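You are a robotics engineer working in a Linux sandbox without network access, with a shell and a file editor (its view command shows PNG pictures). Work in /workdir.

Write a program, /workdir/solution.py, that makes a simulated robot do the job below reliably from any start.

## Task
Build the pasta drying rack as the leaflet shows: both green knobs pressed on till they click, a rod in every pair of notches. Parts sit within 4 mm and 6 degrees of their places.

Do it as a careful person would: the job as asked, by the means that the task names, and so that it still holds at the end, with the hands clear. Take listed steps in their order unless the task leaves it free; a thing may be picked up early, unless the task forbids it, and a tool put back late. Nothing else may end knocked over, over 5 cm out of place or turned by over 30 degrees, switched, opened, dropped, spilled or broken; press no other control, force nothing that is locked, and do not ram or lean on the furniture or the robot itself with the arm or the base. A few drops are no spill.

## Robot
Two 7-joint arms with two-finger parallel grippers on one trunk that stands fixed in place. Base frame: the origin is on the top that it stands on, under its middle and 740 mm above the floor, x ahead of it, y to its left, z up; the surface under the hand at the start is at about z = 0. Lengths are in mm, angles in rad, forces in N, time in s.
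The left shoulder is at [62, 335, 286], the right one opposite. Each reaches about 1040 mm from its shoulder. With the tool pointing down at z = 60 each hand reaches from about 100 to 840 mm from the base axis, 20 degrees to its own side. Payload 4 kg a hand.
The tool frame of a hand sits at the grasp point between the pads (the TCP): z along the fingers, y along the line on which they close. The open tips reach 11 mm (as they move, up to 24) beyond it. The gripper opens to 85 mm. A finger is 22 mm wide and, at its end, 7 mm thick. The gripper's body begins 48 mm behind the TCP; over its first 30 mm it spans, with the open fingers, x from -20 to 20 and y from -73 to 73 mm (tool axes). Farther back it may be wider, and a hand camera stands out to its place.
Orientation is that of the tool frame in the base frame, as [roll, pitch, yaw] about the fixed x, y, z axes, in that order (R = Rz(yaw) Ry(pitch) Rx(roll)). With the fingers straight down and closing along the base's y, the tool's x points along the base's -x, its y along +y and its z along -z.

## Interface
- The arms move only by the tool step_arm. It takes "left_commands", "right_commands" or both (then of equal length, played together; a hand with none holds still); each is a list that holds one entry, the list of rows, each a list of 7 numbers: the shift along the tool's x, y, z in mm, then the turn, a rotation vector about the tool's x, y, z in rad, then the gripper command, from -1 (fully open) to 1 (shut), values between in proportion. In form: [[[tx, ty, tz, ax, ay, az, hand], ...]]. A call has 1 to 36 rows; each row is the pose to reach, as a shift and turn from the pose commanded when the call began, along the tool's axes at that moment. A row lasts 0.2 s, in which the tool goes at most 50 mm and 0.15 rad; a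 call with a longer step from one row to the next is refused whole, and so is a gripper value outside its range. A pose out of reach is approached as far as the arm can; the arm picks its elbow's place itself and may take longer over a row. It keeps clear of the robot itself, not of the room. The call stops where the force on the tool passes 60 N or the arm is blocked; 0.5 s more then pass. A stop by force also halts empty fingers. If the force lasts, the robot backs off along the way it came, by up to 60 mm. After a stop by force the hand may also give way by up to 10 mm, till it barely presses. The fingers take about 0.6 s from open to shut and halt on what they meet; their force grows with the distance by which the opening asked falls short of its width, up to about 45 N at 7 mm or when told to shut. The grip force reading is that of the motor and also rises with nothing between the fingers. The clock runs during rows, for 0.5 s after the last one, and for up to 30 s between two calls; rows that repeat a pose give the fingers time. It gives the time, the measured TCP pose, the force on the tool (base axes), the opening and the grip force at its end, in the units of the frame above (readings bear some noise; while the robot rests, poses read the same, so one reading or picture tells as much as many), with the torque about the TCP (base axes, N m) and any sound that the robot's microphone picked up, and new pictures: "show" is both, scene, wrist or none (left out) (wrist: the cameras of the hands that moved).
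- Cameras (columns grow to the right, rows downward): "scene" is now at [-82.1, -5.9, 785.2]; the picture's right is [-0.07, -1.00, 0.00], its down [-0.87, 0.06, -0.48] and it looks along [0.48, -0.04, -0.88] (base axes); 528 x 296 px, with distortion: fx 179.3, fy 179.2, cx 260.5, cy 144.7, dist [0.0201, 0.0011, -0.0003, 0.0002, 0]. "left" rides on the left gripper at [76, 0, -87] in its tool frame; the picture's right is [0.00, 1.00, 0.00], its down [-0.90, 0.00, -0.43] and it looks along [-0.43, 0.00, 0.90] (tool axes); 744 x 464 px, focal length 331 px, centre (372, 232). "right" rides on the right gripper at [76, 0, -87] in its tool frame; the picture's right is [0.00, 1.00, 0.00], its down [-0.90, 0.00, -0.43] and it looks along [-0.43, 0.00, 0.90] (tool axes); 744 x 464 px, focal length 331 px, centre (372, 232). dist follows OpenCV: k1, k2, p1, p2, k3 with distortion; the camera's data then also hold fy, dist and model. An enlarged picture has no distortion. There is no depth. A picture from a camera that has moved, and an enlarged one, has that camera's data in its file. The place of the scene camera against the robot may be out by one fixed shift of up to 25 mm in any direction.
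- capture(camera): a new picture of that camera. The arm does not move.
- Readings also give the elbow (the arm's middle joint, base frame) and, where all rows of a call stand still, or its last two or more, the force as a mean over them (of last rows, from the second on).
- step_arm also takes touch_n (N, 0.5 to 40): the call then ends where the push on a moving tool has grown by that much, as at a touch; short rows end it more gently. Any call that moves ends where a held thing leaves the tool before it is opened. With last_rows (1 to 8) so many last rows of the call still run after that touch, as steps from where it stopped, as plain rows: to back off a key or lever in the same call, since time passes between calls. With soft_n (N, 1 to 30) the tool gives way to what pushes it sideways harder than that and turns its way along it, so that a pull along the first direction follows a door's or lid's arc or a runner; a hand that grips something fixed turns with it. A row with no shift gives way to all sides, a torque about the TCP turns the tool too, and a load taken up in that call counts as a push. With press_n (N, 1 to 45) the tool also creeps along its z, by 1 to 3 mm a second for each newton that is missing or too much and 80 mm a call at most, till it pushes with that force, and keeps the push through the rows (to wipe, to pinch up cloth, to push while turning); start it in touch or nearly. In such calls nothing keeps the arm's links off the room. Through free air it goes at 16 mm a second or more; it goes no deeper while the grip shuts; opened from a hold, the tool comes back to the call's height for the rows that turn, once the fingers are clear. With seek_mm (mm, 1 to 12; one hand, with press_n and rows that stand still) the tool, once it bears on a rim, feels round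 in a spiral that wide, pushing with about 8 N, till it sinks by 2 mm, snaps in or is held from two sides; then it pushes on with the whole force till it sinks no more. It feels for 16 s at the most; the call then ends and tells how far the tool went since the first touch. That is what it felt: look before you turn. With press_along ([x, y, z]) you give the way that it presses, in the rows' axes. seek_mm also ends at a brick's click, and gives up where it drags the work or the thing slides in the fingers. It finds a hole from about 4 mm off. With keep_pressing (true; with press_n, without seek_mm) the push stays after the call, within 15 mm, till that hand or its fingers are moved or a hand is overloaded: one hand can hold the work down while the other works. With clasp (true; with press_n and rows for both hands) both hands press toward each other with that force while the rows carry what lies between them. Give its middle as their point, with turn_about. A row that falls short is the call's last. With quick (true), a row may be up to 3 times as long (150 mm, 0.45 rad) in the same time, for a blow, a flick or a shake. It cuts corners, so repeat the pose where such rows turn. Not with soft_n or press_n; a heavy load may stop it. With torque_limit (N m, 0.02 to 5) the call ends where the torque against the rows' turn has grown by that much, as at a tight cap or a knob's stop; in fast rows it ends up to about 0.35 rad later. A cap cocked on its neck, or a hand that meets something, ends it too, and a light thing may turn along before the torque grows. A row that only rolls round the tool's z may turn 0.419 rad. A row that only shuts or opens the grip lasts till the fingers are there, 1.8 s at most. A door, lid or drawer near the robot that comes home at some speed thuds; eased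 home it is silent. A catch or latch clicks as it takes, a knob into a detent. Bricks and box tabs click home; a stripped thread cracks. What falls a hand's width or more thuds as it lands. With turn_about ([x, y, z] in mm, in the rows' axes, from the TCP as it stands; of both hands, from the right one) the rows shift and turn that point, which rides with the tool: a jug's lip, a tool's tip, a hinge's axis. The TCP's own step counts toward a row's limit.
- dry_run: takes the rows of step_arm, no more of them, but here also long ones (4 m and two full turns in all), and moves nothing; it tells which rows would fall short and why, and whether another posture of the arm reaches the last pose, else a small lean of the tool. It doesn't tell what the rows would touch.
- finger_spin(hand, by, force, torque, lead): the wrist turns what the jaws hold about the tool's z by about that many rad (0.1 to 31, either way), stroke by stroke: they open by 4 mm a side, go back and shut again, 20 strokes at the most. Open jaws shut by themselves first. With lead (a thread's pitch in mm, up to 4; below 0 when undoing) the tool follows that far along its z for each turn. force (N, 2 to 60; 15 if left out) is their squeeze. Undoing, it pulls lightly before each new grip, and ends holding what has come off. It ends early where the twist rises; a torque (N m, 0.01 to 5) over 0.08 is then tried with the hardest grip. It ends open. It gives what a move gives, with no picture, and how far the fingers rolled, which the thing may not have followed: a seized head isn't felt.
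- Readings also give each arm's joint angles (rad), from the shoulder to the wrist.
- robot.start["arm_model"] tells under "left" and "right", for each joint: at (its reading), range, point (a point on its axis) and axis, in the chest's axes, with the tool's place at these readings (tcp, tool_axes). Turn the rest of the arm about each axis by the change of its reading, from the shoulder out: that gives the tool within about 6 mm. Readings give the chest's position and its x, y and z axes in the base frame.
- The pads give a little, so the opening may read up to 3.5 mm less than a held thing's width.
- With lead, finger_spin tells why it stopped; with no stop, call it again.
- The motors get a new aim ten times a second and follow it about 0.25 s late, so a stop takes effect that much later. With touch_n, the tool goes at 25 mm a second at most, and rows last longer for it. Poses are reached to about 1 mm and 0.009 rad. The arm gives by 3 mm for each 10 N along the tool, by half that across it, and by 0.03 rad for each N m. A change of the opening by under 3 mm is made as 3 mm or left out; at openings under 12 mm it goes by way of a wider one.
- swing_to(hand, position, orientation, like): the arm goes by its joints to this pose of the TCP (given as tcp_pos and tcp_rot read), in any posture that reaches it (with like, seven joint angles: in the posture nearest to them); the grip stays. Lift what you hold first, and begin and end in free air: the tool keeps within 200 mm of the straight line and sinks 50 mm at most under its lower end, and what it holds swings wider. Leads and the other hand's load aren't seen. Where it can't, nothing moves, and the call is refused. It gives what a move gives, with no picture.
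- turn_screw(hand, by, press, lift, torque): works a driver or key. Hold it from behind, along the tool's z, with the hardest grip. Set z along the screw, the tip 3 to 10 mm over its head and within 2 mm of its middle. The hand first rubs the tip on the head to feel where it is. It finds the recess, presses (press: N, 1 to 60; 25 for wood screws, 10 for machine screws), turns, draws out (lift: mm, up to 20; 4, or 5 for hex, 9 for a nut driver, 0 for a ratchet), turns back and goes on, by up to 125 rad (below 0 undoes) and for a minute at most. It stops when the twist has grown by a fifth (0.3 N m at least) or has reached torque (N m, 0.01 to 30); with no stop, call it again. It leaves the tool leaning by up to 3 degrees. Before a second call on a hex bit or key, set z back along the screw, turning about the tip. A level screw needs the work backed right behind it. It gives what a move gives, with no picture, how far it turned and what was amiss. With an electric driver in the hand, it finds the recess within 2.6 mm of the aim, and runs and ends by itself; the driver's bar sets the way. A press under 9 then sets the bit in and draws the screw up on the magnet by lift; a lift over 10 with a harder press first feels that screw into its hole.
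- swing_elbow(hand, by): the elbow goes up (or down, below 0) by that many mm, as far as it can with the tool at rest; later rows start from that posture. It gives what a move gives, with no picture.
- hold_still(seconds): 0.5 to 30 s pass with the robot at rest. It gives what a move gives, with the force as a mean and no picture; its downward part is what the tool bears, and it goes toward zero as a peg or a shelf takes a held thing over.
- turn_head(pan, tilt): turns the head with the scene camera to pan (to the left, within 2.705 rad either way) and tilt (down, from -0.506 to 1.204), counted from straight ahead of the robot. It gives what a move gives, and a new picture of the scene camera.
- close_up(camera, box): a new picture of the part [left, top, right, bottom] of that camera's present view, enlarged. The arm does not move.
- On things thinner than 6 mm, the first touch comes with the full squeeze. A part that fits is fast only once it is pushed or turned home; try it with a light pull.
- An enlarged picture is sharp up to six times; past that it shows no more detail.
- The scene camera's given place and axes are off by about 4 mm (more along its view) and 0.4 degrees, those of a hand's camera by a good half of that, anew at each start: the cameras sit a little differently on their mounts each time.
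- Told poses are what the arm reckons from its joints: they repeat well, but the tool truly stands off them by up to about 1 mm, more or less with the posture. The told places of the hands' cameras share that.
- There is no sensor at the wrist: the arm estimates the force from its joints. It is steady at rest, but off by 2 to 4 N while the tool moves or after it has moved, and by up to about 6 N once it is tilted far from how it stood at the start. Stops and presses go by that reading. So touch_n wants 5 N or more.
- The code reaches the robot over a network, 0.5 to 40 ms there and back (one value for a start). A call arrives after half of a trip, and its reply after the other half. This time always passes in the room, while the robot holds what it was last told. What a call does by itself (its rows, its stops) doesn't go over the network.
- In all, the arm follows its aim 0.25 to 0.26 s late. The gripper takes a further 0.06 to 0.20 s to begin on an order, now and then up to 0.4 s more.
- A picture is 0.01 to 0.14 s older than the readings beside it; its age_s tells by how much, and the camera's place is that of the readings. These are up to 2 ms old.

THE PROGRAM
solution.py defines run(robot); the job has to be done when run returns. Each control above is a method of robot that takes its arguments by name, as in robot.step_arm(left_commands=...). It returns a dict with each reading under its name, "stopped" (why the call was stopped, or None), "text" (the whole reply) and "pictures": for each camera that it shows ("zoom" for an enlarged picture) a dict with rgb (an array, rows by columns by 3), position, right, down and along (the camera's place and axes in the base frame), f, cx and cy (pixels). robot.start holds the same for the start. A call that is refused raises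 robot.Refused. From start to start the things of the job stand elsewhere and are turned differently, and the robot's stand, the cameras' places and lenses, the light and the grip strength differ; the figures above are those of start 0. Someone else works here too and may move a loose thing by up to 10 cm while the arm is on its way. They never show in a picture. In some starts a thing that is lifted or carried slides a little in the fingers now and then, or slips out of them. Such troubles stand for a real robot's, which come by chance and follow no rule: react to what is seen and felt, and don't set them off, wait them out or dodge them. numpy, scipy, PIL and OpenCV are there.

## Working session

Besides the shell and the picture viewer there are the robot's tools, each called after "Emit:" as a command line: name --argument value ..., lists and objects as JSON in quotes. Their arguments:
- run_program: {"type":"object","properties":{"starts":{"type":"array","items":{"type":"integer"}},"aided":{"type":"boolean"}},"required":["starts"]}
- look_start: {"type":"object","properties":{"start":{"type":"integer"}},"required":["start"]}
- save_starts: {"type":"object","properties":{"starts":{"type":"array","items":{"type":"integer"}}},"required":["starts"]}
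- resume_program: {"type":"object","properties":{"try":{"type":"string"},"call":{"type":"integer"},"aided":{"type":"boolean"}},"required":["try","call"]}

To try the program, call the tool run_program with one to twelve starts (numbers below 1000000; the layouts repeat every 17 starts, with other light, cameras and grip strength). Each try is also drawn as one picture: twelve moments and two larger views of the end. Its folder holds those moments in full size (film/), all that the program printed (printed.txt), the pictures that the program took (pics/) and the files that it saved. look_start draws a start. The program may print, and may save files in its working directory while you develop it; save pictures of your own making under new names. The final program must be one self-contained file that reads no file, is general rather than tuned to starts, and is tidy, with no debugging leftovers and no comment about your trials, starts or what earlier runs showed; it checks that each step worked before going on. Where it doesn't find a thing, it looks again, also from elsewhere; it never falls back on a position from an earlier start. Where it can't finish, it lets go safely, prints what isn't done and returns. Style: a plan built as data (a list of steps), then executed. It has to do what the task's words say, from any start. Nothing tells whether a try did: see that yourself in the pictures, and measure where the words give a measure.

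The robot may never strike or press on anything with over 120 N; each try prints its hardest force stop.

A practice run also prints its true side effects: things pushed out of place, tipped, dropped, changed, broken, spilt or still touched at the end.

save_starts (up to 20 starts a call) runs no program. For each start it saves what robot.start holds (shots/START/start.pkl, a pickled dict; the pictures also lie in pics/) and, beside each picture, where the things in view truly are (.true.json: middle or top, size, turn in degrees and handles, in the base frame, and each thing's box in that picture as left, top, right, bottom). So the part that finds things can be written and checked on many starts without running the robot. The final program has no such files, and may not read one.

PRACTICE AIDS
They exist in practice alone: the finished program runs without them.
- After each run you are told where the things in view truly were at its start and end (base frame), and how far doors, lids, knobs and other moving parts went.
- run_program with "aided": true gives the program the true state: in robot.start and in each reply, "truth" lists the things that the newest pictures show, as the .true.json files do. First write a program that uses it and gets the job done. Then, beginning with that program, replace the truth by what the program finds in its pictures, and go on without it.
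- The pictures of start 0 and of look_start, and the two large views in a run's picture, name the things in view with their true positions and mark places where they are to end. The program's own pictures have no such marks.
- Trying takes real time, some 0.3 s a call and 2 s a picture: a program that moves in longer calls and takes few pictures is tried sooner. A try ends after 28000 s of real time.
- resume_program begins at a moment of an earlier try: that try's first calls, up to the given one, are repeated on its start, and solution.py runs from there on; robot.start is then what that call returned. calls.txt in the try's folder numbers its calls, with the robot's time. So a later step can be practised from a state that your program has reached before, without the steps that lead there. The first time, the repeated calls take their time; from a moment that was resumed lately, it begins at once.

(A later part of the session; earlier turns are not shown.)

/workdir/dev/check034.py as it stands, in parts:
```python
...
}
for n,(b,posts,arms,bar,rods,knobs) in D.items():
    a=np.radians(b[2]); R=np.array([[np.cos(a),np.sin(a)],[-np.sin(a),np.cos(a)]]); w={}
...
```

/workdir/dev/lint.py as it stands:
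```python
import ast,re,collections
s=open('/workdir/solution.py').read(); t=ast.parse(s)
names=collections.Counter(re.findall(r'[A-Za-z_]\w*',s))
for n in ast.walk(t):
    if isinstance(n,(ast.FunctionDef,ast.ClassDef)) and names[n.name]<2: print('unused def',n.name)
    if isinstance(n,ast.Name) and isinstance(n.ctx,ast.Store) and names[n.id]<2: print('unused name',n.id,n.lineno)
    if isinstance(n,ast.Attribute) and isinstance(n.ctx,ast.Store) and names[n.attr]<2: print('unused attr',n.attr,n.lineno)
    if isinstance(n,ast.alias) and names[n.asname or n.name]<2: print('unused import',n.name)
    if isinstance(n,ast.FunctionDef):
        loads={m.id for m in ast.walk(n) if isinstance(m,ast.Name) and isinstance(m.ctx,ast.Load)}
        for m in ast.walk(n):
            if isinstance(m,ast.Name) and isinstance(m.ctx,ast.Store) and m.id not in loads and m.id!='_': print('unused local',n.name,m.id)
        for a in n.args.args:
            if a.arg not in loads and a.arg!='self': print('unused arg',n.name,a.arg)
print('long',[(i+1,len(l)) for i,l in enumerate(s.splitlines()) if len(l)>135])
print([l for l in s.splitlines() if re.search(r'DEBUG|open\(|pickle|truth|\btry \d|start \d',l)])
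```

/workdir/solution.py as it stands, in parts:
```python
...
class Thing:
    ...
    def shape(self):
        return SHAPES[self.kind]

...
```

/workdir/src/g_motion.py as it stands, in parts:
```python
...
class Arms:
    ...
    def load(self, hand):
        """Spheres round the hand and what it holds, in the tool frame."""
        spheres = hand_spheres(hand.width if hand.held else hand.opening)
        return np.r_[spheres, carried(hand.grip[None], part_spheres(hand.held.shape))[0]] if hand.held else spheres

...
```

View /workdir/pics/m034_134.png

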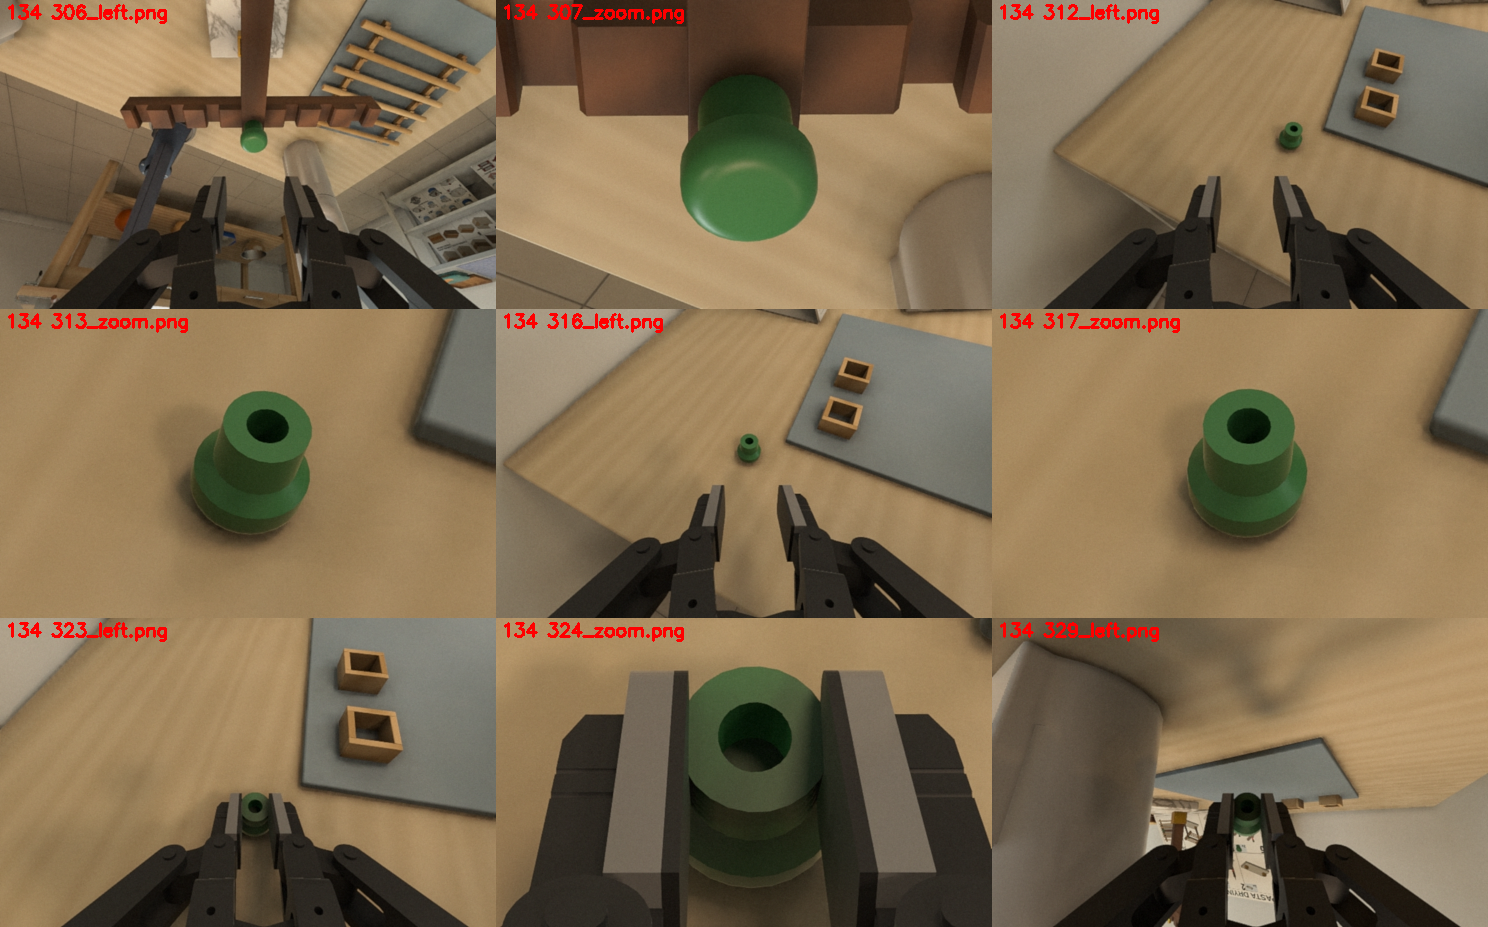

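View /workdir/pics/m034_136.png

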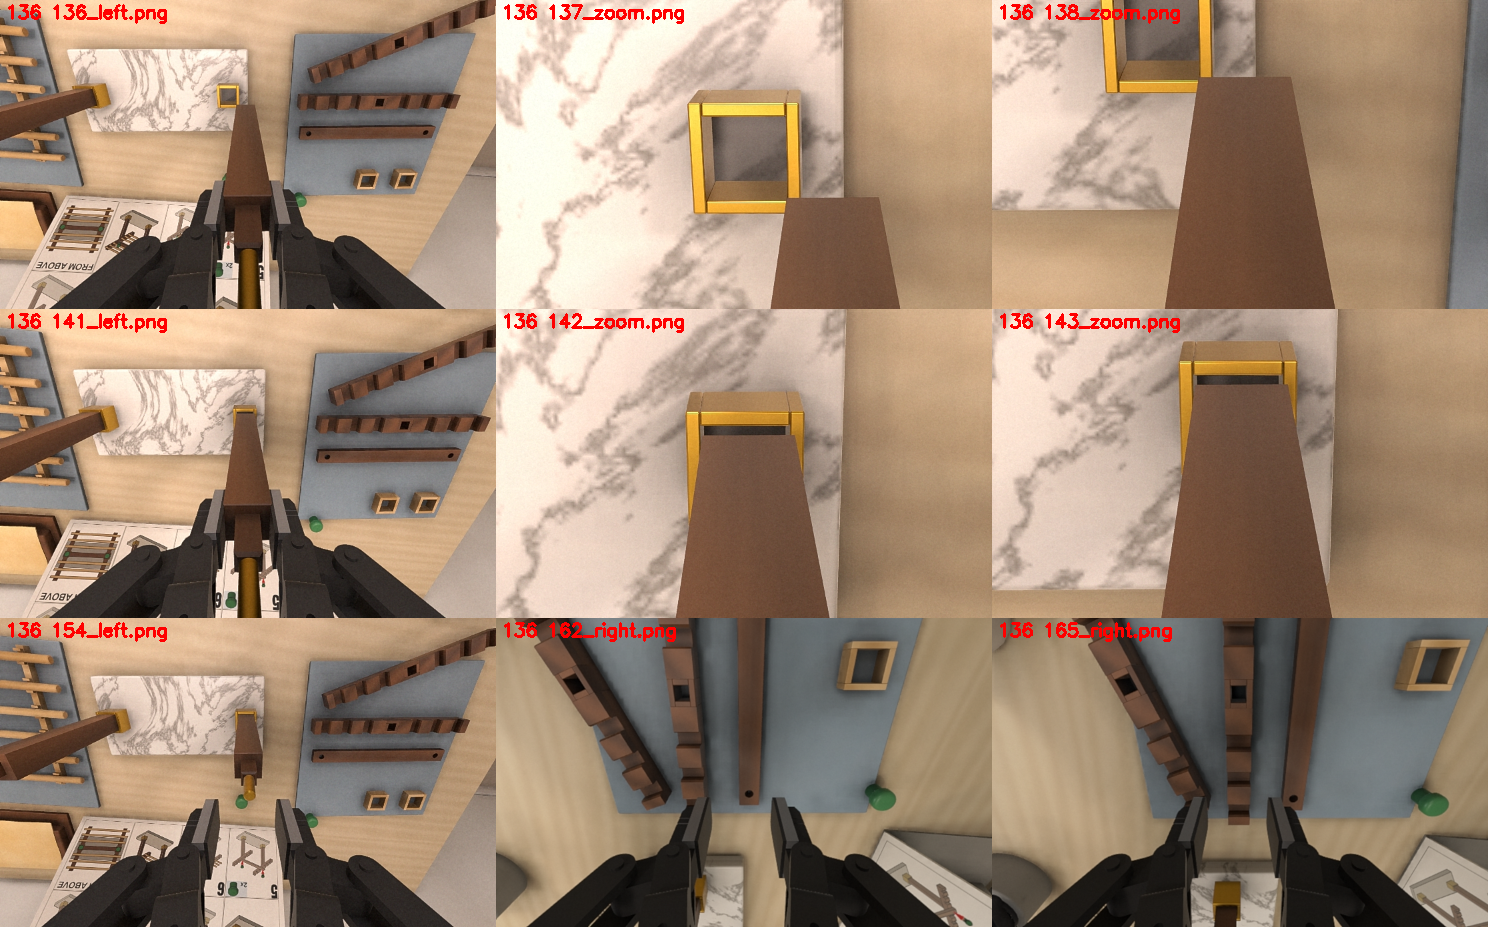

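```bash
cd /workdir && python3 - <<'E'
import glob,json,os,re,cv2,numpy as np
ims=[]
for n,t0,cnt in ((134,436,6),(136,244,6)):
    calls=[l.split() for l in open(f'/workdir/runs/034_start{n}/calls.txt')]
    shots=[c for c in calls if c[3] in('capture','close_up')]
    fs=[f for f in sorted(glob.glob(f'/workdir/runs/034_start{n}/pics/*.png')) if not os.path.basename(f).startswith('000')]
    print(len(shots),len(fs))
    sel=[(c,f) for c,f in zip(shots,fs) if float(c[1])>t0][:cnt]
    for c,f in sel:
        print(n,c,os.path.basename(f), json.load(open(f[:-4]+'.json'))['position'])
        im=cv2.resize(cv2.imread(f),(496,309)); cv2.putText(im,f'{n} t={c[1]}',(5,18),0,0.6,(0,0,255),2); ims.append(im)
cv2.imwrite(f'/workdir/pics/m034_b.png',np.vstack([np.hstack(ims[k:k+3]) for k in (0,3,6,9)]))
E
```

```text
203 203
134 ['307', '440.9', 's', 'capture'] 342_right.png [184.8, 324.6, 214.3]
134 ['308', '441.0', 's', 'close_up'] 343_zoom.png [184.7, 324.6, 214.3]
134 ['311', '443.0', 's', 'capture'] 346_right.png [205.1, 372.4, 209.1]
134 ['312', '443.1', 's', 'close_up'] 347_zoom.png [205.1, 372.4, 209.1]
134 ['323', '467.7', 's', 'capture'] 359_left.png [379.6, 20.0, 568.3]
134 ['327', '477.4', 's', 'capture'] 363_left.png [278.3, -36.4, 567.8]
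193 193
136 ['137', '244.8', 's', 'capture'] 162_right.png [337.7, 298.9, 229.9]
136 ['140', '246.9', 's', 'capture'] 165_right.png [287.6, 294.0, 219.5]
136 ['151', '273.3', 's', 'capture'] 178_left.png [358.6, -103.8, 567.5]
136 ['155', '280.4', 's', 'capture'] 183_left.png [304.6, -132.9, 567.5]
136 ['159', '292.1', 's', 'capture'] 187_right.png [360.2, -104.5, 567.8]
136 ['162', '298.8', 's', 'capture'] 191_right.png [279.1, -19.9, 569.3]
```

View /workdir/pics/m034_b.png

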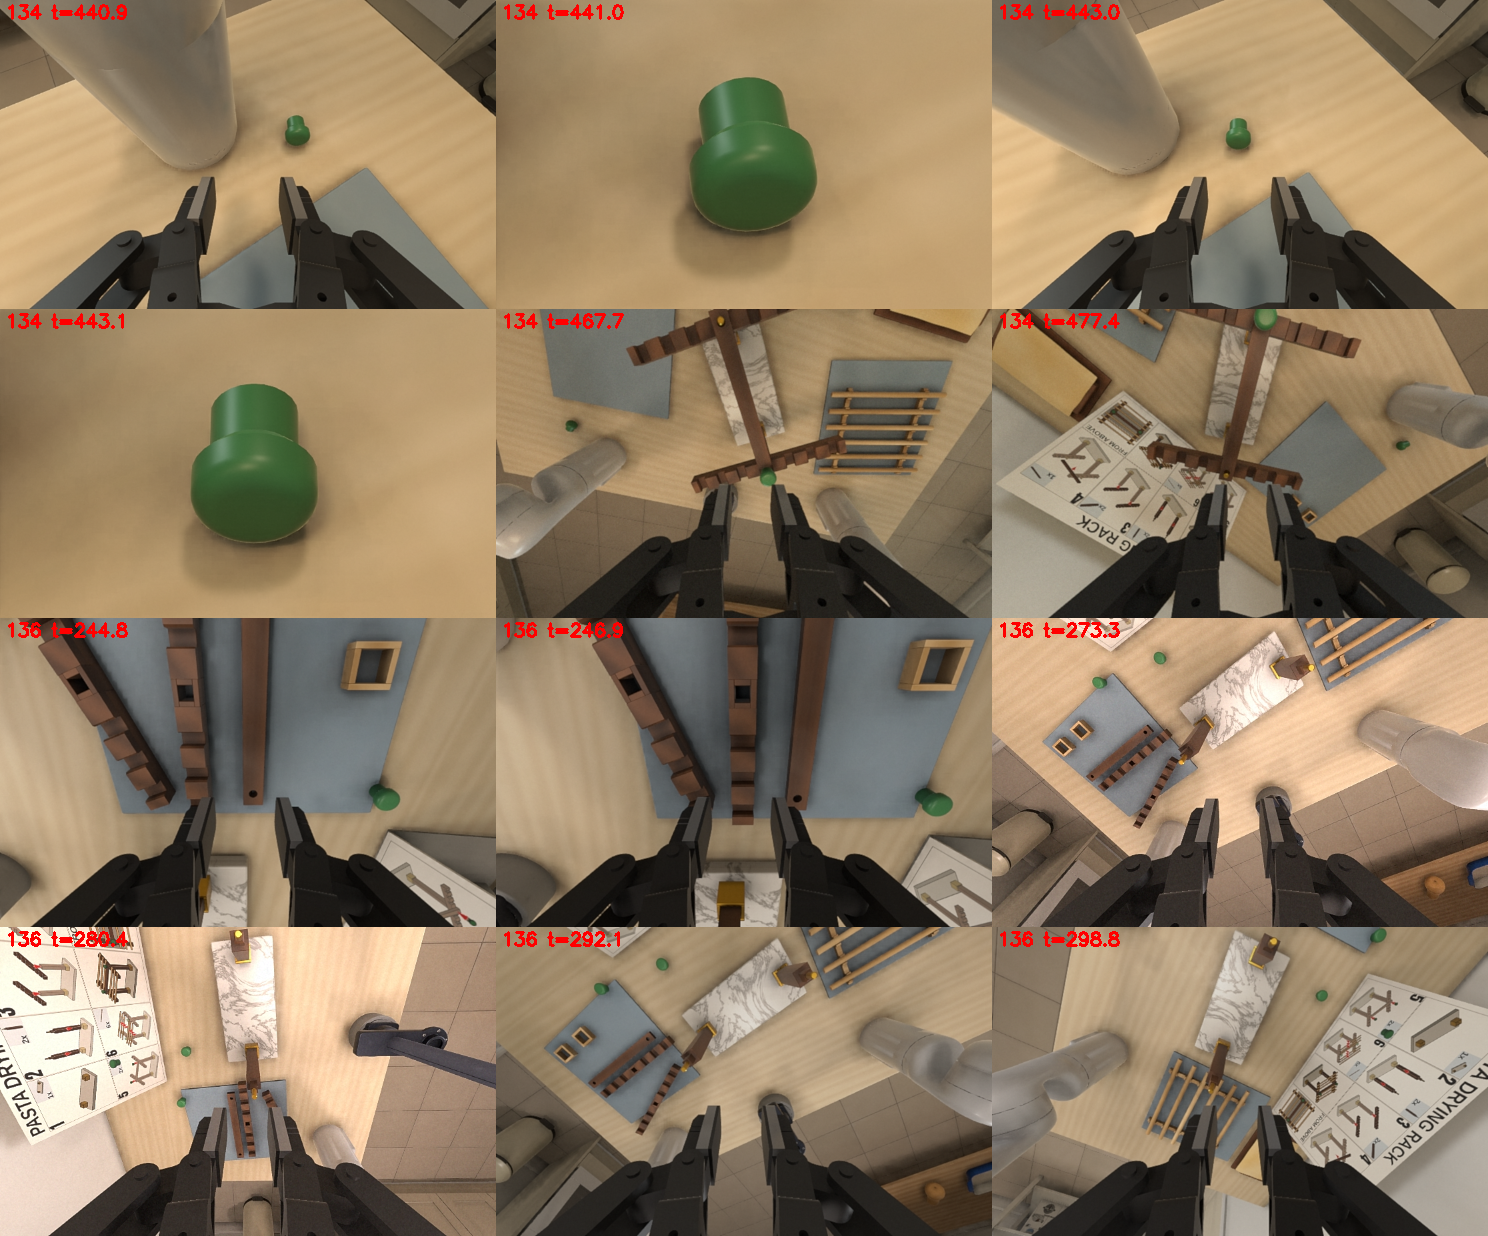

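Emit:
run_program --starts '[145,146,147,148,149,150,151,152,153,154,155,156]'

```text
start 145: the program ran to its end; ended at 808 s after 595 calls; force stops 0; side effects: none; picture: runs/035_start145/film.png
truly, at the start (base frame, mm): marble rack base middle [290.0, 1.0, 26.0], turned -175.0 degrees; rack post middle [455.0, 425.0, 133.0], turned -90.0 degrees; notched arm middle [193.0, 216.0, 20.0], turned 22.0 degrees; rack post middle [455.0, 350.0, 133.0], turned -90.0 degrees; notched arm middle [300.0, 330.0, 21.0], turned 0.0 degrees; tie bar middle [367.0, 371.0, 14.0], turned -98.0 degrees; drying rod middle [177.0, -266.0, 26.0], turned -176.0 degrees; drying rod middle [217.0, -263.0, 26.0], turned -176.0 degrees; drying rod middle [257.0, -260.0, 26.0], turned -176.0 degrees; drying rod middle [297.0, -257.0, 26.0], turned -176.0 degrees; drying rod middle [337.0, -254.0, 26.0], turned -176.0 degrees; drying rod middle [377.0, -251.0, 26.0], turned -176.0 degrees; green knob middle [424.0, 232.0, 21.0], turned -174.0 degrees; green knob middle [530.0, 346.0, 13.0], turned -54.0 degrees; rod board middle [301.0, -257.0, 13.0], turned -86.0 degrees; drying rack leaflet middle [622.0, 14.0, 133.0], turned -92.0 degrees
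truly, at the end (base frame, mm): marble rack base middle [290.0, 1.0, 26.0], turned -175.0 degrees; rack post middle [185.0, -9.0, 147.0], turned -175.0 degrees; notched arm middle [185.0, -9.0, 235.0], turned 5.0 degrees; rack post middle [394.0, 10.0, 147.0], turned -84.0 degrees; notched arm middle [394.0, 10.0, 235.0], turned 5.0 degrees; tie bar middle [290.0, 0.0, 254.0], turned 5.0 degrees; drying rod middle [279.0, 109.0, 244.0], turned 95.0 degrees; drying rod middle [285.0, 40.0, 244.0], turned 95.0 degrees; drying rod middle [296.0, -75.0, 244.0], turned -85.0 degrees; drying rod middle [298.0, -109.0, 244.0], turned 95.0 degrees; drying rod middle [282.0, 75.0, 244.0], turned -85.0 degrees; drying rod middle [292.0, -40.0, 244.0], turned -85.0 degrees; green knob middle [185.0, -9.0, 274.0], turned -124.0 degrees; green knob middle [394.0, 10.0, 274.0], turned -138.0 degrees
The rack is built.

start 146: the program ran to its end; ended at 910 s after 651 calls; force stops 0; side effects: none; picture: runs/035_start146/film.png
truly, at the start (base frame, mm): marble rack base middle [269.0, -74.0, 26.0], turned 179.0 degrees; rack post middle [405.0, 326.0, 133.0], turned -92.0 degrees; notched arm middle [159.0, 324.0, 21.0], turned 170.0 degrees; rack post middle [403.0, 251.0, 133.0], turned -92.0 degrees; notched arm middle [247.0, 237.0, 21.0], turned -2.0 degrees; tie bar middle [304.0, 235.0, 14.0], turned -92.0 degrees; drying rod middle [176.0, -369.0, 26.0], turned 174.0 degrees; drying rod middle [216.0, -374.0, 26.0], turned 174.0 degrees; drying rod middle [256.0, -378.0, 26.0], turned 174.0 degrees; drying rod middle [296.0, -383.0, 26.0], turned 174.0 degrees; drying rod middle [335.0, -387.0, 26.0], turned 174.0 degrees; drying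 rod middle [375.0, -392.0, 26.0], turned 174.0 degrees; green knob middle [455.0, 92.0, 12.0], turned -127.0 degrees; green knob middle [331.0, 35.0, 13.0], turned -92.0 degrees; drying rack leaflet middle [580.0, -80.0, 133.0], turned -90.0 degrees; rod board middle [300.0, -383.0, 13.0], turned -96.0 degrees
truly, at the end (base frame, mm): marble rack base middle [269.0, -74.0, 26.0], turned 179.0 degrees; rack post middle [164.0, -72.0, 147.0], turned 179.0 degrees; notched arm middle [164.0, -71.0, 235.0], turned 179.0 degrees; rack post middle [374.0, -76.0, 147.0], turned -91.0 degrees; notched arm middle [374.0, -76.0, 235.0], turned -1.0 degrees; tie bar middle [269.0, -74.0, 254.0], turned -1.0 degrees; drying rod middle [266.0, -183.0, 244.0], turned 89.0 degrees; drying rod middle [270.0, 36.0, 244.0], turned -91.0 degrees; drying rod middle [266.0, -149.0, 244.0], turned 89.0 degrees; drying rod middle [270.0, 2.0, 244.0], turned -91.0 degrees; drying rod middle [267.0, -113.0, 244.0], turned -91.0 degrees; drying rod middle [269.0, -34.0, 244.0], turned -91.0 degrees; green knob middle [164.0, -72.0, 274.0], turned 158.0 degrees; green knob middle [374.0, -76.0, 274.0], turned -57.0 degrees
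The rack is built.

start 147: the program ran to its end; ended at 803 s after 573 calls; force stops 0; side effects: none; picture: runs/035_start147/film.png
truly, at the start (base frame, mm): marble rack base middle [305.0, -83.0, 26.0], turned -79.0 degrees; rack post middle [451.0, 329.0, 133.0], turned -92.0 degrees; notched arm middle [180.0, 353.0, 13.0], turned -8.0 degrees; rack post middle [448.0, 254.0, 133.0], turned -92.0 degrees; notched arm middle [292.0, 239.0, 21.0], turned -2.0 degrees; tie bar middle [349.0, 237.0, 14.0], turned -92.0 degrees; drying rod middle [198.0, -405.0, 26.0], turned 180.0 degrees; drying rod middle [238.0, -405.0, 26.0], turned 180.0 degrees; drying rod middle [278.0, -405.0, 26.0], turned 180.0 degrees; drying rod middle [318.0, -405.0, 26.0], turned 180.0 degrees; drying rod middle [358.0, -406.0, 26.0], turned 180.0 degrees; drying rod middle [398.0, -406.0, 26.0], turned 180.0 degrees; green knob middle [385.0, 134.0, 21.0], turned -81.0 degrees; green knob middle [474.0, -2.0, 13.0], turned -78.0 degrees; rod board middle [322.0, -405.0, 13.0], turned -90.0 degrees; fresh pasta sheet middle [605.0, -440.0, 28.0], its own corners [[539.0, -344.0, 26.0], [540.0, -535.0, 27.0], [669.0, -531.0, 27.0], [669.0, -347.0, 27.0]], 100% lying open
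truly, at the end (base frame, mm): marble rack base middle [305.0, -83.0, 26.0], turned -79.0 degrees; rack post middle [284.0, 20.0, 147.0], turned -169.0 degrees; notched arm middle [284.0, 20.0, 235.0], turned 101.0 degrees; rack post middle [326.0, -186.0, 147.0], turned -169.0 degrees; notched arm middle [326.0, -186.0, 235.0], turned -79.0 degrees; tie bar middle [305.0, -83.0, 254.0], turned -78.0 degrees; drying rod middle [197.0, -105.0, 244.0], turned 11.0 degrees; drying rod middle [413.0, -61.0, 244.0], turned 12.0 degrees; drying rod middle [232.0, -98.0, 244.0], turned -169.0 degrees; drying rod middle [379.0, -68.0, 244.0], turned -168.0 degrees; drying rod middle [266.0, -91.0, 244.0], turned -169.0 degrees; drying rod middle [345.0, -75.0, 244.0], turned -169.0 degrees; green knob middle [326.0, -186.0, 274.0], turned -89.0 degrees; green knob middle [284.0, 20.0, 274.0], turned -59.0 degrees
The rack is built.

start 148: the program ran to its end; ended at 945 s after 668 calls; force stops 0; side effects: none; picture: runs/035_start148/film.png
truly, at the start (base frame, mm): marble rack base middle [323.0, -30.0, 26.0], turned -168.0 degrees; rack post middle [456.0, 455.0, 133.0], turned -87.0 degrees; notched arm middle [222.0, 319.0, 21.0], turned -164.0 degrees; rack post middle [460.0, 380.0, 133.0], turned -87.0 degrees; notched arm middle [307.0, 351.0, 21.0], turned 3.0 degrees; tie bar middle [364.0, 354.0, 14.0], turned -87.0 degrees; drying rod middle [199.0, -338.0, 26.0], turned -170.0 degrees; drying rod middle [238.0, -331.0, 26.0], turned -170.0 degrees; drying rod middle [278.0, -324.0, 26.0], turned -170.0 degrees; drying rod middle [317.0, -317.0, 26.0], turned -170.0 degrees; drying rod middle [356.0, -310.0, 26.0], turned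 -170.0 degrees; drying rod middle [396.0, -302.0, 26.0], turned -170.0 degrees; green knob middle [362.0, 132.0, 13.0], turned 18.0 degrees; green knob middle [419.0, 357.0, 21.0], turned 169.0 degrees; fresh pasta sheet middle [605.0, -340.0, 28.0], its own corners [[539.0, -244.0, 26.0], [539.0, -435.0, 27.0], [669.0, -431.0, 27.0], [669.0, -247.0, 27.0]], 100% lying open; drying rack leaflet middle [630.0, 20.0, 133.0], turned -90.0 degrees
truly, at the end (base frame, mm): marble rack base middle [323.0, -30.0, 26.0], turned -168.0 degrees; rack post middle [425.0, -8.0, 147.0], turned -168.0 degrees; notched arm middle [425.0, -8.0, 235.0], turned -168.0 degrees; rack post middle [220.0, -52.0, 147.0], turned -168.0 degrees; notched arm middle [220.0, -52.0, 235.0], turned 12.0 degrees; tie bar middle [322.0, -30.0, 254.0], turned -168.0 degrees; drying rod middle [300.0, 78.0, 244.0], turned -78.0 degrees; drying rod middle [345.0, -137.0, 244.0], turned 102.0 degrees; drying rod middle [305.0, 44.0, 244.0], turned -78.0 degrees; drying rod middle [337.0, -104.0, 244.0], turned 102.0 degrees; drying rod middle [312.0, 9.0, 244.0], turned 102.0 degrees; drying rod middle [330.0, -69.0, 244.0], turned 102.0 degrees; green knob middle [425.0, -8.0, 274.0], turned 88.0 degrees; green knob middle [220.0, -52.0, 274.0], turned -18.0 degrees
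Setback: the part has slipped.
The rack is built.

start 149: the program ran to its end; ended at 913 s after 635 calls; force stops 0; side effects: none; picture: runs/035_start149/film.png
truly, at the start (base frame, mm): marble rack base middle [351.0, -40.0, 26.0], turned -90.0 degrees; rack post middle [455.0, 375.0, 133.0], turned -90.0 degrees; notched arm middle [120.0, 116.0, 13.0], turned 175.0 degrees; rack post middle [455.0, 300.0, 133.0], turned -90.0 degrees; notched arm middle [304.0, 249.0, 21.0], turned 178.0 degrees; tie bar middle [383.0, 277.0, 14.0], turned -78.0 degrees; drying rod middle [182.0, -379.0, 26.0], turned 177.0 degrees; drying rod middle [222.0, -382.0, 26.0], turned 177.0 degrees; drying rod middle [262.0, -384.0, 26.0], turned 177.0 degrees; drying rod middle [302.0, -386.0, 26.0], turned 177.0 degrees; drying rod middle [342.0, -388.0, 26.0], turned 177.0 degrees; drying rod middle [382.0, -390.0, 26.0], turned 177.0 degrees; green knob middle [515.0, 429.0, 13.0], turned 164.0 degrees; green knob middle [499.0, 362.0, 21.0], turned -117.0 degrees; fresh pasta sheet middle [605.0, -390.0, 28.0], its own corners [[539.0, -294.0, 26.0], [539.0, -485.0, 27.0], [669.0, -481.0, 27.0], [669.0, -297.0, 27.0]], 100% lying open; drying rack leaflet middle [623.0, -5.0, 133.0], turned -92.0 degrees
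truly, at the end (base frame, mm): marble rack base middle [351.0, -40.0, 26.0], turned -90.0 degrees; rack post middle [351.0, 64.0, 147.0], turned 180.0 degrees; notched arm middle [351.0, 64.0, 235.0], turned 90.0 degrees; rack post middle [350.0, -145.0, 147.0], turned -90.0 degrees; notched arm middle [351.0, -145.0, 235.0], turned 90.0 degrees; tie bar middle [351.0, -40.0, 254.0], turned -90.0 degrees; drying rod middle [241.0, -40.0, 244.0], turned 0.0 degrees; drying rod middle [461.0, -40.0, 244.0], turned 0.0 degrees; drying rod middle [275.0, -40.0, 244.0], turned 180.0 degrees; drying rod middle [425.0, -41.0, 244.0], turned 0.0 degrees; drying rod middle [311.0, -40.0, 244.0], turned 0.0 degrees; drying rod middle [391.0, -39.0, 244.0], turned 180.0 degrees; green knob middle [351.0, 64.0, 274.0], turned 129.0 degrees; green knob middle [350.0, -145.0, 274.0], turned 155.0 degrees
Setback: the fingers met something.
The rack is built.

start 150: the program ran to its end; ended at 800 s after 571 calls; force stops 0; side effects: none; picture: runs/035_start150/film.png
truly, at the start (base frame, mm): marble rack base middle [316.0, -139.0, 26.0], turned 4.0 degrees; rack post middle [468.0, 334.0, 133.0], turned -93.0 degrees; notched arm middle [152.0, 137.0, 13.0], turned 10.0 degrees; rack post middle [464.0, 260.0, 133.0], turned -93.0 degrees; notched arm middle [308.0, 247.0, 21.0], turned -3.0 degrees; tie bar middle [366.0, 244.0, 14.0], turned -93.0 degrees; drying rod middle [211.0, -370.0, 26.0], turned 178.0 degrees; drying rod middle [251.0, -371.0, 26.0], turned 178.0 degrees; drying rod middle [291.0, -372.0, 26.0], turned 178.0 degrees; drying rod middle [331.0, -374.0, 26.0], turned 178.0 degrees; drying rod middle [371.0, -375.0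, 26.0], turned 178.0 degrees; drying rod middle [411.0, -376.0, 26.0], turned 178.0 degrees; green knob middle [500.0, 121.0, 21.0], turned 30.0 degrees; green knob middle [240.0, 302.0, 21.0], turned 76.0 degrees; drying rack leaflet middle [630.0, -80.0, 133.0], turned -90.0 degrees; rod board middle [335.0, -374.0, 13.0], turned -92.0 degrees
truly, at the end (base frame, mm): marble rack base middle [316.0, -139.0, 26.0], turned 4.0 degrees; rack post middle [421.0, -132.0, 147.0], turned -176.0 degrees; notched arm middle [422.0, -132.0, 235.0], turned 4.0 degrees; rack post middle [212.0, -146.0, 147.0], turned -176.0 degrees; notched arm middle [212.0, -145.0, 235.0], turned 4.0 degrees; tie bar middle [316.0, -139.0, 254.0], turned 4.0 degrees; drying rod middle [309.0, -29.0, 244.0], turned -86.0 degrees; drying rod middle [324.0, -248.0, 244.0], turned -86.0 degrees; drying rod middle [312.0, -64.0, 244.0], turned -86.0 degrees; drying rod middle [322.0, -214.0, 244.0], turned -86.0 degrees; drying rod middle [314.0, -99.0, 244.0], turned -86.0 degrees; drying rod middle [320.0, -179.0, 244.0], turned -86.0 degrees; green knob middle [212.0, -146.0, 274.0], turned 5.0 degrees; green knob middle [422.0, -132.0, 274.0], turned 18.0 degrees
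The rack is built.

start 151: the program ran to its end; ended at 1075 s after 734 calls; force stops 0; side effects: none; picture: runs/035_start151/film.png
truly, at the start (base frame, mm): marble rack base middle [322.0, 5.0, 26.0], turned 31.0 degrees; rack post middle [443.0, 424.0, 133.0], turned -88.0 degrees; notched arm middle [223.0, 373.0, 21.0], turned 180.0 degrees; rack post middle [445.0, 349.0, 133.0], turned -88.0 degrees; notched arm middle [310.0, 374.0, 21.0], turned 17.0 degrees; tie bar middle [383.0, 312.0, 14.0], turned -88.0 degrees; drying rod middle [192.0, -374.0, 26.0], turned -167.0 degrees; drying rod middle [231.0, -365.0, 26.0], turned -167.0 degrees; drying rod middle [270.0, -355.0, 26.0], turned -167.0 degrees; drying rod middle [309.0, -346.0, 26.0], turned -167.0 degrees; drying rod middle [348.0, -337.0, 26.0], turned -167.0 degrees; drying rod middle [387.0, -327.0, 26.0], turned -167.0 degrees; green knob middle [319.0, 214.0, 21.0], turned -1.0 degrees; green knob middle [515.0, 502.0, 13.0], turned 39.0 degrees; fresh pasta sheet middle [605.0, -340.0, 28.0], its own corners [[539.0, -244.0, 26.0], [539.0, -435.0, 27.0], [669.0, -431.0, 27.0], [669.0, -247.0, 27.0]], 100% lying open; pasta board middle [605.0, -340.0, 14.0], turned -90.0 degrees
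truly, at the end (base frame, mm): marble rack base middle [322.0, 5.0, 26.0], turned 31.0 degrees; rack post middle [411.0, 60.0, 147.0], turned -149.0 degrees; notched arm middle [232.0, -49.0, 235.0], turned -148.0 degrees; rack post middle [232.0, -49.0, 147.0], turned 31.0 degrees; notched arm middle [411.0, 60.0, 235.0], turned 31.0 degrees; tie bar middle [321.0, 6.0, 254.0], turned -149.0 degrees; drying rod middle [264.0, 99.0, 244.0], turned 121.0 degrees; drying rod middle [379.0, -88.0, 244.0], turned 121.0 degrees; drying rod middle [283.0, 69.0, 244.0], turned 121.0 degrees; drying rod middle [360.0, -58.0, 244.0], turned -59.0 degrees; drying rod middle [301.0, 40.0, 244.0], turned -58.0 degrees; drying rod middle [342.0, -29.0, 244.0], turned -59.0 degrees; green knob middle [232.0, -49.0, 274.0], turned -1.0 degrees; green knob middle [411.0, 60.0, 274.0], turned -46.0 degrees
Setback: the part has slipped.
Setback: the part has slipped.
The rack is built.

start 152: the program ran to its end; ended at 798 s after 581 calls; force stops 0; side effects: none; picture: runs/035_start152/film.png
truly, at the start (base frame, mm): marble rack base middle [294.0, 245.0, 26.0], turned -175.0 degrees; rack post middle [447.0, 600.0, 133.0], turned -85.0 degrees; notched arm middle [194.0, 503.0, 21.0], turned 36.0 degrees; rack post middle [454.0, 526.0, 133.0], turned -85.0 degrees; notched arm middle [301.0, 492.0, 21.0], turned 5.0 degrees; tie bar middle [358.0, 497.0, 14.0], turned -85.0 degrees; drying rod middle [195.0, -48.0, 26.0], turned 180.0 degrees; drying rod middle [235.0, -48.0, 26.0], turned 180.0 degrees; drying rod middle [275.0, -49.0, 26.0], turned 180.0 degrees; drying rod middle [315.0, -49.0, 26.0], turned 180.0 degrees; drying rod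 middle [355.0, -49.0, 26.0], turned 180.0 degrees; drying rod middle [395.0, -50.0, 26.0], turned 180.0 degrees; green knob middle [473.0, 301.0, 13.0], turned 125.0 degrees; green knob middle [419.0, 367.0, 21.0], turned 97.0 degrees; rod board middle [319.0, -49.0, 13.0], turned -90.0 degrees; post board middle [351.0, 496.0, 13.0], turned -85.0 degrees
truly, at the end (base frame, mm): marble rack base middle [294.0, 245.0, 26.0], turned -175.0 degrees; rack post middle [399.0, 254.0, 147.0], turned -175.0 degrees; notched arm middle [398.0, 254.0, 235.0], turned 5.0 degrees; rack post middle [189.0, 237.0, 147.0], turned -85.0 degrees; notched arm middle [189.0, 237.0, 235.0], turned 3.0 degrees; tie bar middle [294.0, 246.0, 254.0], turned 5.0 degrees; drying rod middle [291.0, 286.0, 244.0], turned 95.0 degrees; drying rod middle [285.0, 355.0, 244.0], turned -85.0 degrees; drying rod middle [303.0, 136.0, 244.0], turned -85.0 degrees; drying rod middle [297.0, 206.0, 244.0], turned 95.0 degrees; drying rod middle [288.0, 320.0, 244.0], turned -85.0 degrees; drying rod middle [301.0, 171.0, 244.0], turned -85.0 degrees; green knob middle [189.0, 237.0, 274.0], turned -108.0 degrees; green knob middle [399.0, 254.0, 274.0], turned -104.0 degrees
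The rack is built.

start 153: the program ran to its end; ended at 803 s after 616 calls; force stops 0; side effects: none; picture: runs/035_start153/film.png
truly, at the start (base frame, mm): marble rack base middle [307.0, -72.0, 26.0], turned -85.0 degrees; rack post middle [436.0, 384.0, 133.0], turned -85.0 degrees; notched arm middle [204.0, 275.0, 21.0], turned -154.0 degrees; rack post middle [443.0, 310.0, 133.0], turned -85.0 degrees; notched arm middle [290.0, 276.0, 21.0], turned 5.0 degrees; tie bar middle [347.0, 281.0, 14.0], turned -85.0 degrees; drying rod middle [235.0, -394.0, 26.0], turned 180.0 degrees; drying rod middle [275.0, -394.0, 26.0], turned 180.0 degrees; drying rod middle [315.0, -394.0, 26.0], turned 180.0 degrees; drying rod middle [355.0, -394.0, 26.0], turned 180.0 degrees; drying rod middle [395.0, -394.0, 26.0], turned 180.0 degrees; drying rod middle [435.0, -394.0, 26.0], turned 180.0 degrees; green knob middle [467.0, 38.0, 13.0], turned 34.0 degrees; green knob middle [498.0, 186.0, 21.0], turned 74.0 degrees; drying rack leaflet middle [631.0, -83.0, 133.0], turned -90.0 degrees; rod board middle [359.0, -394.0, 13.0], turned -90.0 degrees
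truly, at the end (base frame, mm): marble rack base middle [307.0, -72.0, 26.0], turned -85.0 degrees; rack post middle [298.0, 33.0, 147.0], turned -175.0 degrees; notched arm middle [298.0, 33.0, 235.0], turned -85.0 degrees; rack post middle [315.0, -176.0, 147.0], turned -175.0 degrees; notched arm middle [315.0, -176.0, 235.0], turned -85.0 degrees; tie bar middle [306.0, -72.0, 254.0], turned -85.0 degrees; drying rod middle [197.0, -80.0, 244.0], turned -175.0 degrees; drying rod middle [416.0, -62.0, 244.0], turned 5.0 degrees; drying rod middle [232.0, -78.0, 244.0], turned -175.0 degrees; drying rod middle [382.0, -65.0, 244.0], turned -175.0 degrees; drying rod middle [266.0, -75.0, 244.0], turned -175.0 degrees; drying rod middle [347.0, -68.0, 244.0], turned -175.0 degrees; green knob middle [298.0, 33.0, 274.0], turned -162.0 degrees; green knob middle [315.0, -176.0, 274.0], turned 42.0 degrees
The rack is built.

start 154: the program ran to its end; ended at 758 s after 560 calls; force stops 0; side effects: none; picture: runs/035_start154/film.png
truly, at the start (base frame, mm): marble rack base middle [345.0, -184.0, 26.0], turned -141.0 degrees; rack post middle [467.0, 225.0, 133.0], turned -89.0 degrees; notched arm middle [248.0, 128.0, 21.0], turned 1.0 degrees; rack post middle [467.0, 150.0, 133.0], turned -89.0 degrees; notched arm middle [313.0, 128.0, 21.0], turned 1.0 degrees; tie bar middle [370.0, 129.0, 14.0], turned -89.0 degrees; drying rod middle [183.0, -491.0, 26.0], turned 163.0 degrees; drying rod middle [221.0, -503.0, 26.0], turned 163.0 degrees; drying rod middle [260.0, -514.0, 26.0], turned 163.0 degrees; drying rod middle [298.0, -526.0, 26.0], turned 163.0 degrees; drying rod middle [336.0, -538.0, 26.0], turned 163.0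 degrees; drying rod middle [374.0, -550.0, 26.0], turned 163.0 degrees; green knob middle [122.0, 36.0, 13.0], turned 58.0 degrees; green knob middle [410.0, 13.0, 21.0], turned 5.0 degrees; drying rack leaflet middle [630.0, -180.0, 133.0], turned -90.0 degrees; rod board middle [302.0, -528.0, 13.0], turned -107.0 degrees
truly, at the end (base frame, mm): marble rack base middle [345.0, -184.0, 26.0], turned -141.0 degrees; rack post middle [426.0, -118.0, 147.0], turned -141.0 degrees; notched arm middle [426.0, -119.0, 235.0], turned 39.0 degrees; rack post middle [264.0, -251.0, 147.0], turned -141.0 degrees; notched arm middle [264.0, -251.0, 235.0], turned 39.0 degrees; tie bar middle [345.0, -185.0, 254.0], turned 39.0 degrees; drying rod middle [275.0, -100.0, 244.0], turned -51.0 degrees; drying rod middle [415.0, -271.0, 244.0], turned -51.0 degrees; drying rod middle [297.0, -127.0, 244.0], turned -51.0 degrees; drying rod middle [370.0, -217.0, 244.0], turned -51.0 degrees; drying rod middle [319.0, -155.0, 244.0], turned -51.0 degrees; drying rod middle [392.0, -244.0, 244.0], turned -51.0 degrees; green knob middle [264.0, -251.0, 274.0], turned 33.0 degrees; green knob middle [426.0, -118.0, 274.0], turned -40.0 degrees
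The rack is built.

start 155: the program ran to its end; ended at 1199 s after 795 calls; force stops 0; side effects: none; picture: runs/035_start155/film.png
truly, at the start (base frame, mm): marble rack base middle [323.0, 21.0, 26.0], turned -83.0 degrees; rack post middle [448.0, 432.0, 133.0], turned -90.0 degrees; notched arm middle [228.0, 338.0, 21.0], turned 0.0 degrees; rack post middle [448.0, 357.0, 133.0], turned -90.0 degrees; notched arm middle [293.0, 338.0, 21.0], turned 0.0 degrees; tie bar middle [389.0, 374.0, 14.0], turned -98.0 degrees; drying rod middle [169.0, -297.0, 26.0], turned 175.0 degrees; drying rod middle [208.0, -301.0, 26.0], turned 175.0 degrees; drying rod middle [248.0, -305.0, 26.0], turned 175.0 degrees; drying rod middle [288.0, -308.0, 26.0], turned 175.0 degrees; drying rod middle [328.0, -312.0, 26.0], turned 175.0 degrees; drying rod middle [368.0, -315.0, 26.0], turned 175.0 degrees; green knob middle [442.0, -86.0, 13.0], turned -157.0 degrees; green knob middle [489.0, 284.0, 21.0], turned 164.0 degrees; fresh pasta sheet middle [605.0, -340.0, 28.0], its own corners [[539.0, -244.0, 26.0], [539.0, -435.0, 27.0], [669.0, -431.0, 27.0], [669.0, -247.0, 27.0]], 100% lying open; pasta board middle [605.0, -340.0, 14.0], turned -90.0 degrees
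truly, at the end (base frame, mm): marble rack base middle [323.0, 21.0, 26.0], turned -83.0 degrees; rack post middle [311.0, 125.0, 147.0], turned -173.0 degrees; notched arm middle [311.0, 125.0, 235.0], turned -83.0 degrees; rack post middle [337.0, -83.0, 147.0], turned 97.0 degrees; notched arm middle [337.0, -83.0, 235.0], turned -83.0 degrees; tie bar middle [323.0, 21.0, 254.0], turned -83.0 degrees; drying rod middle [215.0, 7.0, 244.0], turned -173.0 degrees; drying rod middle [433.0, 35.0, 244.0], turned -173.0 degrees; drying rod middle [250.0, 12.0, 244.0], turned 7.0 degrees; drying rod middle [364.0, 27.0, 244.0], turned -173.0 degrees; drying rod middle [399.0, 31.0, 244.0], turned -173.0 degrees; drying rod middle [284.0, 16.0, 244.0], turned -173.0 degrees; green knob middle [311.0, 125.0, 274.0], turned -175.0 degrees; green knob middle [337.0, -83.0, 274.0], turned 124.0 degrees
Setback: the part has slipped.
Setback: the fingers met something.
Setback: the part has slipped.
The rack is built.

start 156: the program ran to its end; ended at 776 s after 568 calls; force stops 0; side effects: none; picture: runs/035_start156/film.png
truly, at the start (base frame, mm): marble rack base middle [347.0, 40.0, 26.0], turned -158.0 degrees; rack post middle [465.0, 486.0, 133.0], turned -90.0 degrees; notched arm middle [204.0, 473.0, 20.0], turned -30.0 degrees; rack post middle [465.0, 411.0, 133.0], turned -90.0 degrees; notched arm middle [310.0, 392.0, 21.0], turned 0.0 degrees; tie bar middle [367.0, 391.0, 14.0], turned -90.0 degrees; drying rod middle [182.0, -306.0, 26.0], turned -165.0 degrees; drying rod middle [220.0, -295.0, 26.0], turned -165.0 degrees; drying rod middle [259.0, -285.0, 26.0], turned -165.0 degrees; drying rod middle [298.0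, -275.0, 26.0], turned -165.0 degrees; drying rod middle [336.0, -265.0, 26.0], turned -165.0 degrees; drying rod middle [375.0, -255.0, 26.0], turned -165.0 degrees; green knob middle [331.0, 214.0, 13.0], turned 172.0 degrees; green knob middle [257.0, 211.0, 13.0], turned 85.0 degrees; drying rack leaflet middle [630.0, 70.0, 133.0], turned -90.0 degrees; post board middle [360.0, 391.0, 13.0], turned -90.0 degrees
truly, at the end (base frame, mm): marble rack base middle [347.0, 40.0, 26.0], turned -158.0 degrees; rack post middle [445.0, 80.0, 147.0], turned -158.0 degrees; notched arm middle [444.0, 80.0, 235.0], turned 22.0 degrees; rack post middle [250.0, 1.0, 147.0], turned -158.0 degrees; notched arm middle [249.0, 1.0, 235.0], turned 22.0 degrees; tie bar middle [347.0, 40.0, 254.0], turned -158.0 degrees; drying rod middle [305.0, 142.0, 244.0], turned 112.0 degrees; drying rod middle [389.0, -62.0, 244.0], turned -68.0 degrees; drying rod middle [318.0, 109.0, 244.0], turned 112.0 degrees; drying rod middle [374.0, -29.0, 244.0], turned -68.0 degrees; drying rod middle [331.0, 77.0, 244.0], turned -68.0 degrees; drying rod middle [361.0, 3.0, 244.0], turned -68.0 degrees; green knob middle [445.0, 80.0, 274.0], turned 72.0 degrees; green knob middle [250.0, 1.0, 274.0], turned -14.0 degrees
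The rack is built.
```

```bash
cd /workdir && python3 - <<'E'
src=open('dev/check034.py').read()
tail=src[src.index('for n,(b,posts'):]
import numpy as np
D={
145:((290,1,-175),[(185,-9,147,-175),(394,10,147,-84)],[(185,-9,235,5),(394,10,235,5)],(290,0,254,5),[(279,109,244,95),(285,40,244,95),(296,-75,244,-85),(298,-109,244,95),(282,75,244,-85),(292,-40,244,-85)],[(185,-9,274),(394,10,274)]),
146:((269,-74,179),[(164,-72,147,179),(374,-76,147,-91)],[(164,-71,235,179),(374,-76,235,-1)],(269,-74,254,-1),[(266,-183,244,89),(270,36,244,-91),(266,-149,244,89),(270,2,244,-91),(267,-113,244,-91),(269,-34,244,-91)],[(164,-72,274),(374,-76,274)]),
147:((305,-83,-79),[(284,20,147,-169),(326,-186,147,-169)],[(284,20,235,101),(326,-186,235,-79)],(305,-83,254,-78),[(197,-105,244,11),(413,-61,244,12),(232,-98,244,-169),(379,-68,244,-168),(266,-91,244,-169),(345,-75,244,-169)],[(326,-186,274),(284,20,274)]),
148:((323,-30,-168),[(425,-8,147,-168),(220,-52,147,-168)],[(425,-8,235,-168),(220,-52,235,12)],(322,-30,254,-168),[(300,78,244,-78),(345,-137,244,102),(305,44,244,-78),(337,-104,244,102),(312,9,244,102),(330,-69,244,102)],[(425,-8,274),(220,-52,274)]),
149:((351,-40,-90),[(351,64,147,180),(350,-145,147,-90)],[(351,64,235,90),(351,-145,235,90)],(351,-40,254,-90),[(241,-40,244,0),(461,-40,244,0),(275,-40,244,180),(425,-41,244,0),(311,-40,244,0),(391,-39,244,180)],[(351,64,274),(350,-145,274)]),
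150:((316,-139,4),[(421,-132,147,-176),(212,-146,147,-176)],[(422,-132,235,4),(212,-145,235,4)],(316,-139,254,4),[(309,-29,244,-86),(324,-248,244,-86),(312,-64,244,-86),(322,-214,244,-86),(314,-99,244,-86),(320,-179,244,-86)],[(212,-146,274),(422,-132,274)]),
151:((322,5,31),[(411,60,147,-149),(232,-49,147,31)],[(232,-49,235,-148),(411,60,235,31)],(321,6,254,-149),[(264,99,244,121),(379,-88,244,121),(283,69,244,121),(360,-58,244,-59),(301,40,244,-58),(342,-29,244,-59)],[(232,-49,274),(411,60,274)]),
152:((294,245,-175),[(399,254,147,-175),(189,237,147,-85)],[(398,254,235,5),(189,237,235,3)],(294,246,254,5),[(291,286,244,95),(285,355,244,-85),(303,136,244,-85),(297,206,244,95),(288,320,244,-85),(301,171,244,-85)],[(189,237,274),(399,254,274)]),
153:((307,-72,-85),[(298,33,147,-175),(315,-176,147,-175)],[(298,33,235,-85),(315,-176,235,-85)],(306,-72,254,-85),[(197,-80,244,-175),(416,-62,244,5),(232,-78,244,-175),(382,-65,244,-175),(266,-75,244,-175),(347,-68,244,-175)],[(298,33,274),(315,-176,274)]),
154:((345,-184,-141),[(426,-118,147,-141),(264,-251,147,-141)],[(426,-119,235,39),(264,-251,235,39)],(345,-185,254,39),[(275,-100,244,-51),(415,-271,244,-51),(297,-127,244,-51),(370,-217,244,-51),(319,-155,244,-51),(392,-244,244,-51)],[(264,-251,274),(426,-118,274)]),
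155:((323,21,-83),[(311,125,147,-173),(337,-83,147,97)],[(311,125,235,-83),(337,-83,235,-83)],(323,21,254,-83),[(215,7,244,-173),(433,35,244,-173),(250,12,244,7),(364,27,244,-173),(399,31,244,-173),(284,16,244,-173)],[(311,125,274),(337,-83,274)]),
156:((347,40,-158),[(445,80,147,-158),(250,1,147,-158)],[(444,80,235,22),(249,1,235,22)],(347,40,254,-158),[(305,142,244,112),(389,-62,244,-68),(318,109,244,112),(374,-29,244,-68),(331,77,244,-68),(361,3,244,-68)],[(445,80,274),(250,1,274)]),
}
exec(tail)
import cv2,glob
ims=[]
for n in range(145,157):
    im=cv2.imread(sorted(glob.glob(f'runs/035_start{n}/film/*.png'))[-1]); h,w=im.shape[:2]
    im=cv2.resize(im[0:int(h*.85),int(w*.15):int(w*.85)],(480,330),interpolation=cv2.INTER_CUBIC); cv2.putText(im,str(n),(5,20),0,0.7,(0,0,255),2); ims.append(im)
cv2.imwrite('pics/ends035.png',np.vstack([np.hstack(ims[k:k+3]) for k in (0,3,6,9)]))
E
cmp solution.py dev/final_034.py && cmp solution.py runs/035_start156/solution.py && echo same; python3 dev/lint.py; grep -n "open(\|import \|#" solution.py | grep -v "# ---" | head -50
```

```text
145 post 0.9 arm 0.9 bar 1.0 rod 2.1 knob 0.9 deg 1
146 post 0.2 arm 1.2 bar 0 rod 1.7 knob 0.2 deg 0
147 post 1.0 arm 1.0 bar 0 rod 1.0 knob 1.0 deg 1
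148 post 0.7 arm 0.7 bar 1.0 rod 2.7 knob 0.7 deg 0
149 post 1.0 arm 1.0 bar 0 rod 1.4 knob 1.0 deg 0
150 post 0.8 arm 1.5 bar 0 rod 1.2 knob 1.3 deg 0
151 post 1.4 arm 1.4 bar 1.4 rod 1.4 knob 1.4 deg 1
152 post 1.2 arm 1.2 bar 1.0 rod 1.3 knob 1.2 deg 2
153 post 1.3 arm 1.3 bar 1.0 rod 1.6 knob 1.3 deg 0
154 post 1.1 arm 1.2 bar 1.0 rod 2.2 knob 1.1 deg 0
155 post 1.2 arm 1.2 bar 0 rod 1.8 knob 1.2 deg 0
156 post 0.9 arm 0.8 bar 0 rod 1.2 knob 0.9 deg 0
same
long []
[]
8:import itertools
9:from contextlib import suppress
10:from dataclasses import dataclass, field, replace
12:import cv2
13:import numpy as np
14:from scipy.ndimage import map_coordinates
15:from scipy.sparse.csgraph import dijkstra
16:from scipy.spatial import ConvexHull
17:from scipy.spatial.distance import cdist
18:from scipy.spatial.transform import Rotation
21:# Poses (4 x 4 matrices; mm and rad)
99:# The kit: sizes of the parts and their shapes
107:KNOB_TILT = 1.42  # of a knob that lies on its side
336:# Arm kinematics
432:# Pictures, colours and the fitting of shapes to pictures
763:# Finding things anywhere on the table
1004:# One arm with its gripper and camera
1008:GIVE = 0.3  # mm that the arm yields for each newton
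1159:# Moving without touching anything
1450:# How each kind of part is handled, and the plan
1624:# The rods go to the two sides by turns, so that the rack stays balanced.
1639:# Keeping track of where everything is
1642:# Where the left hand looks from (x, y, z, heading); the right hand mirrors it.
1812:# Choosing how to take a part and where to put it
2015:# Picking up, turning over and putting in place
2312:# The job
```

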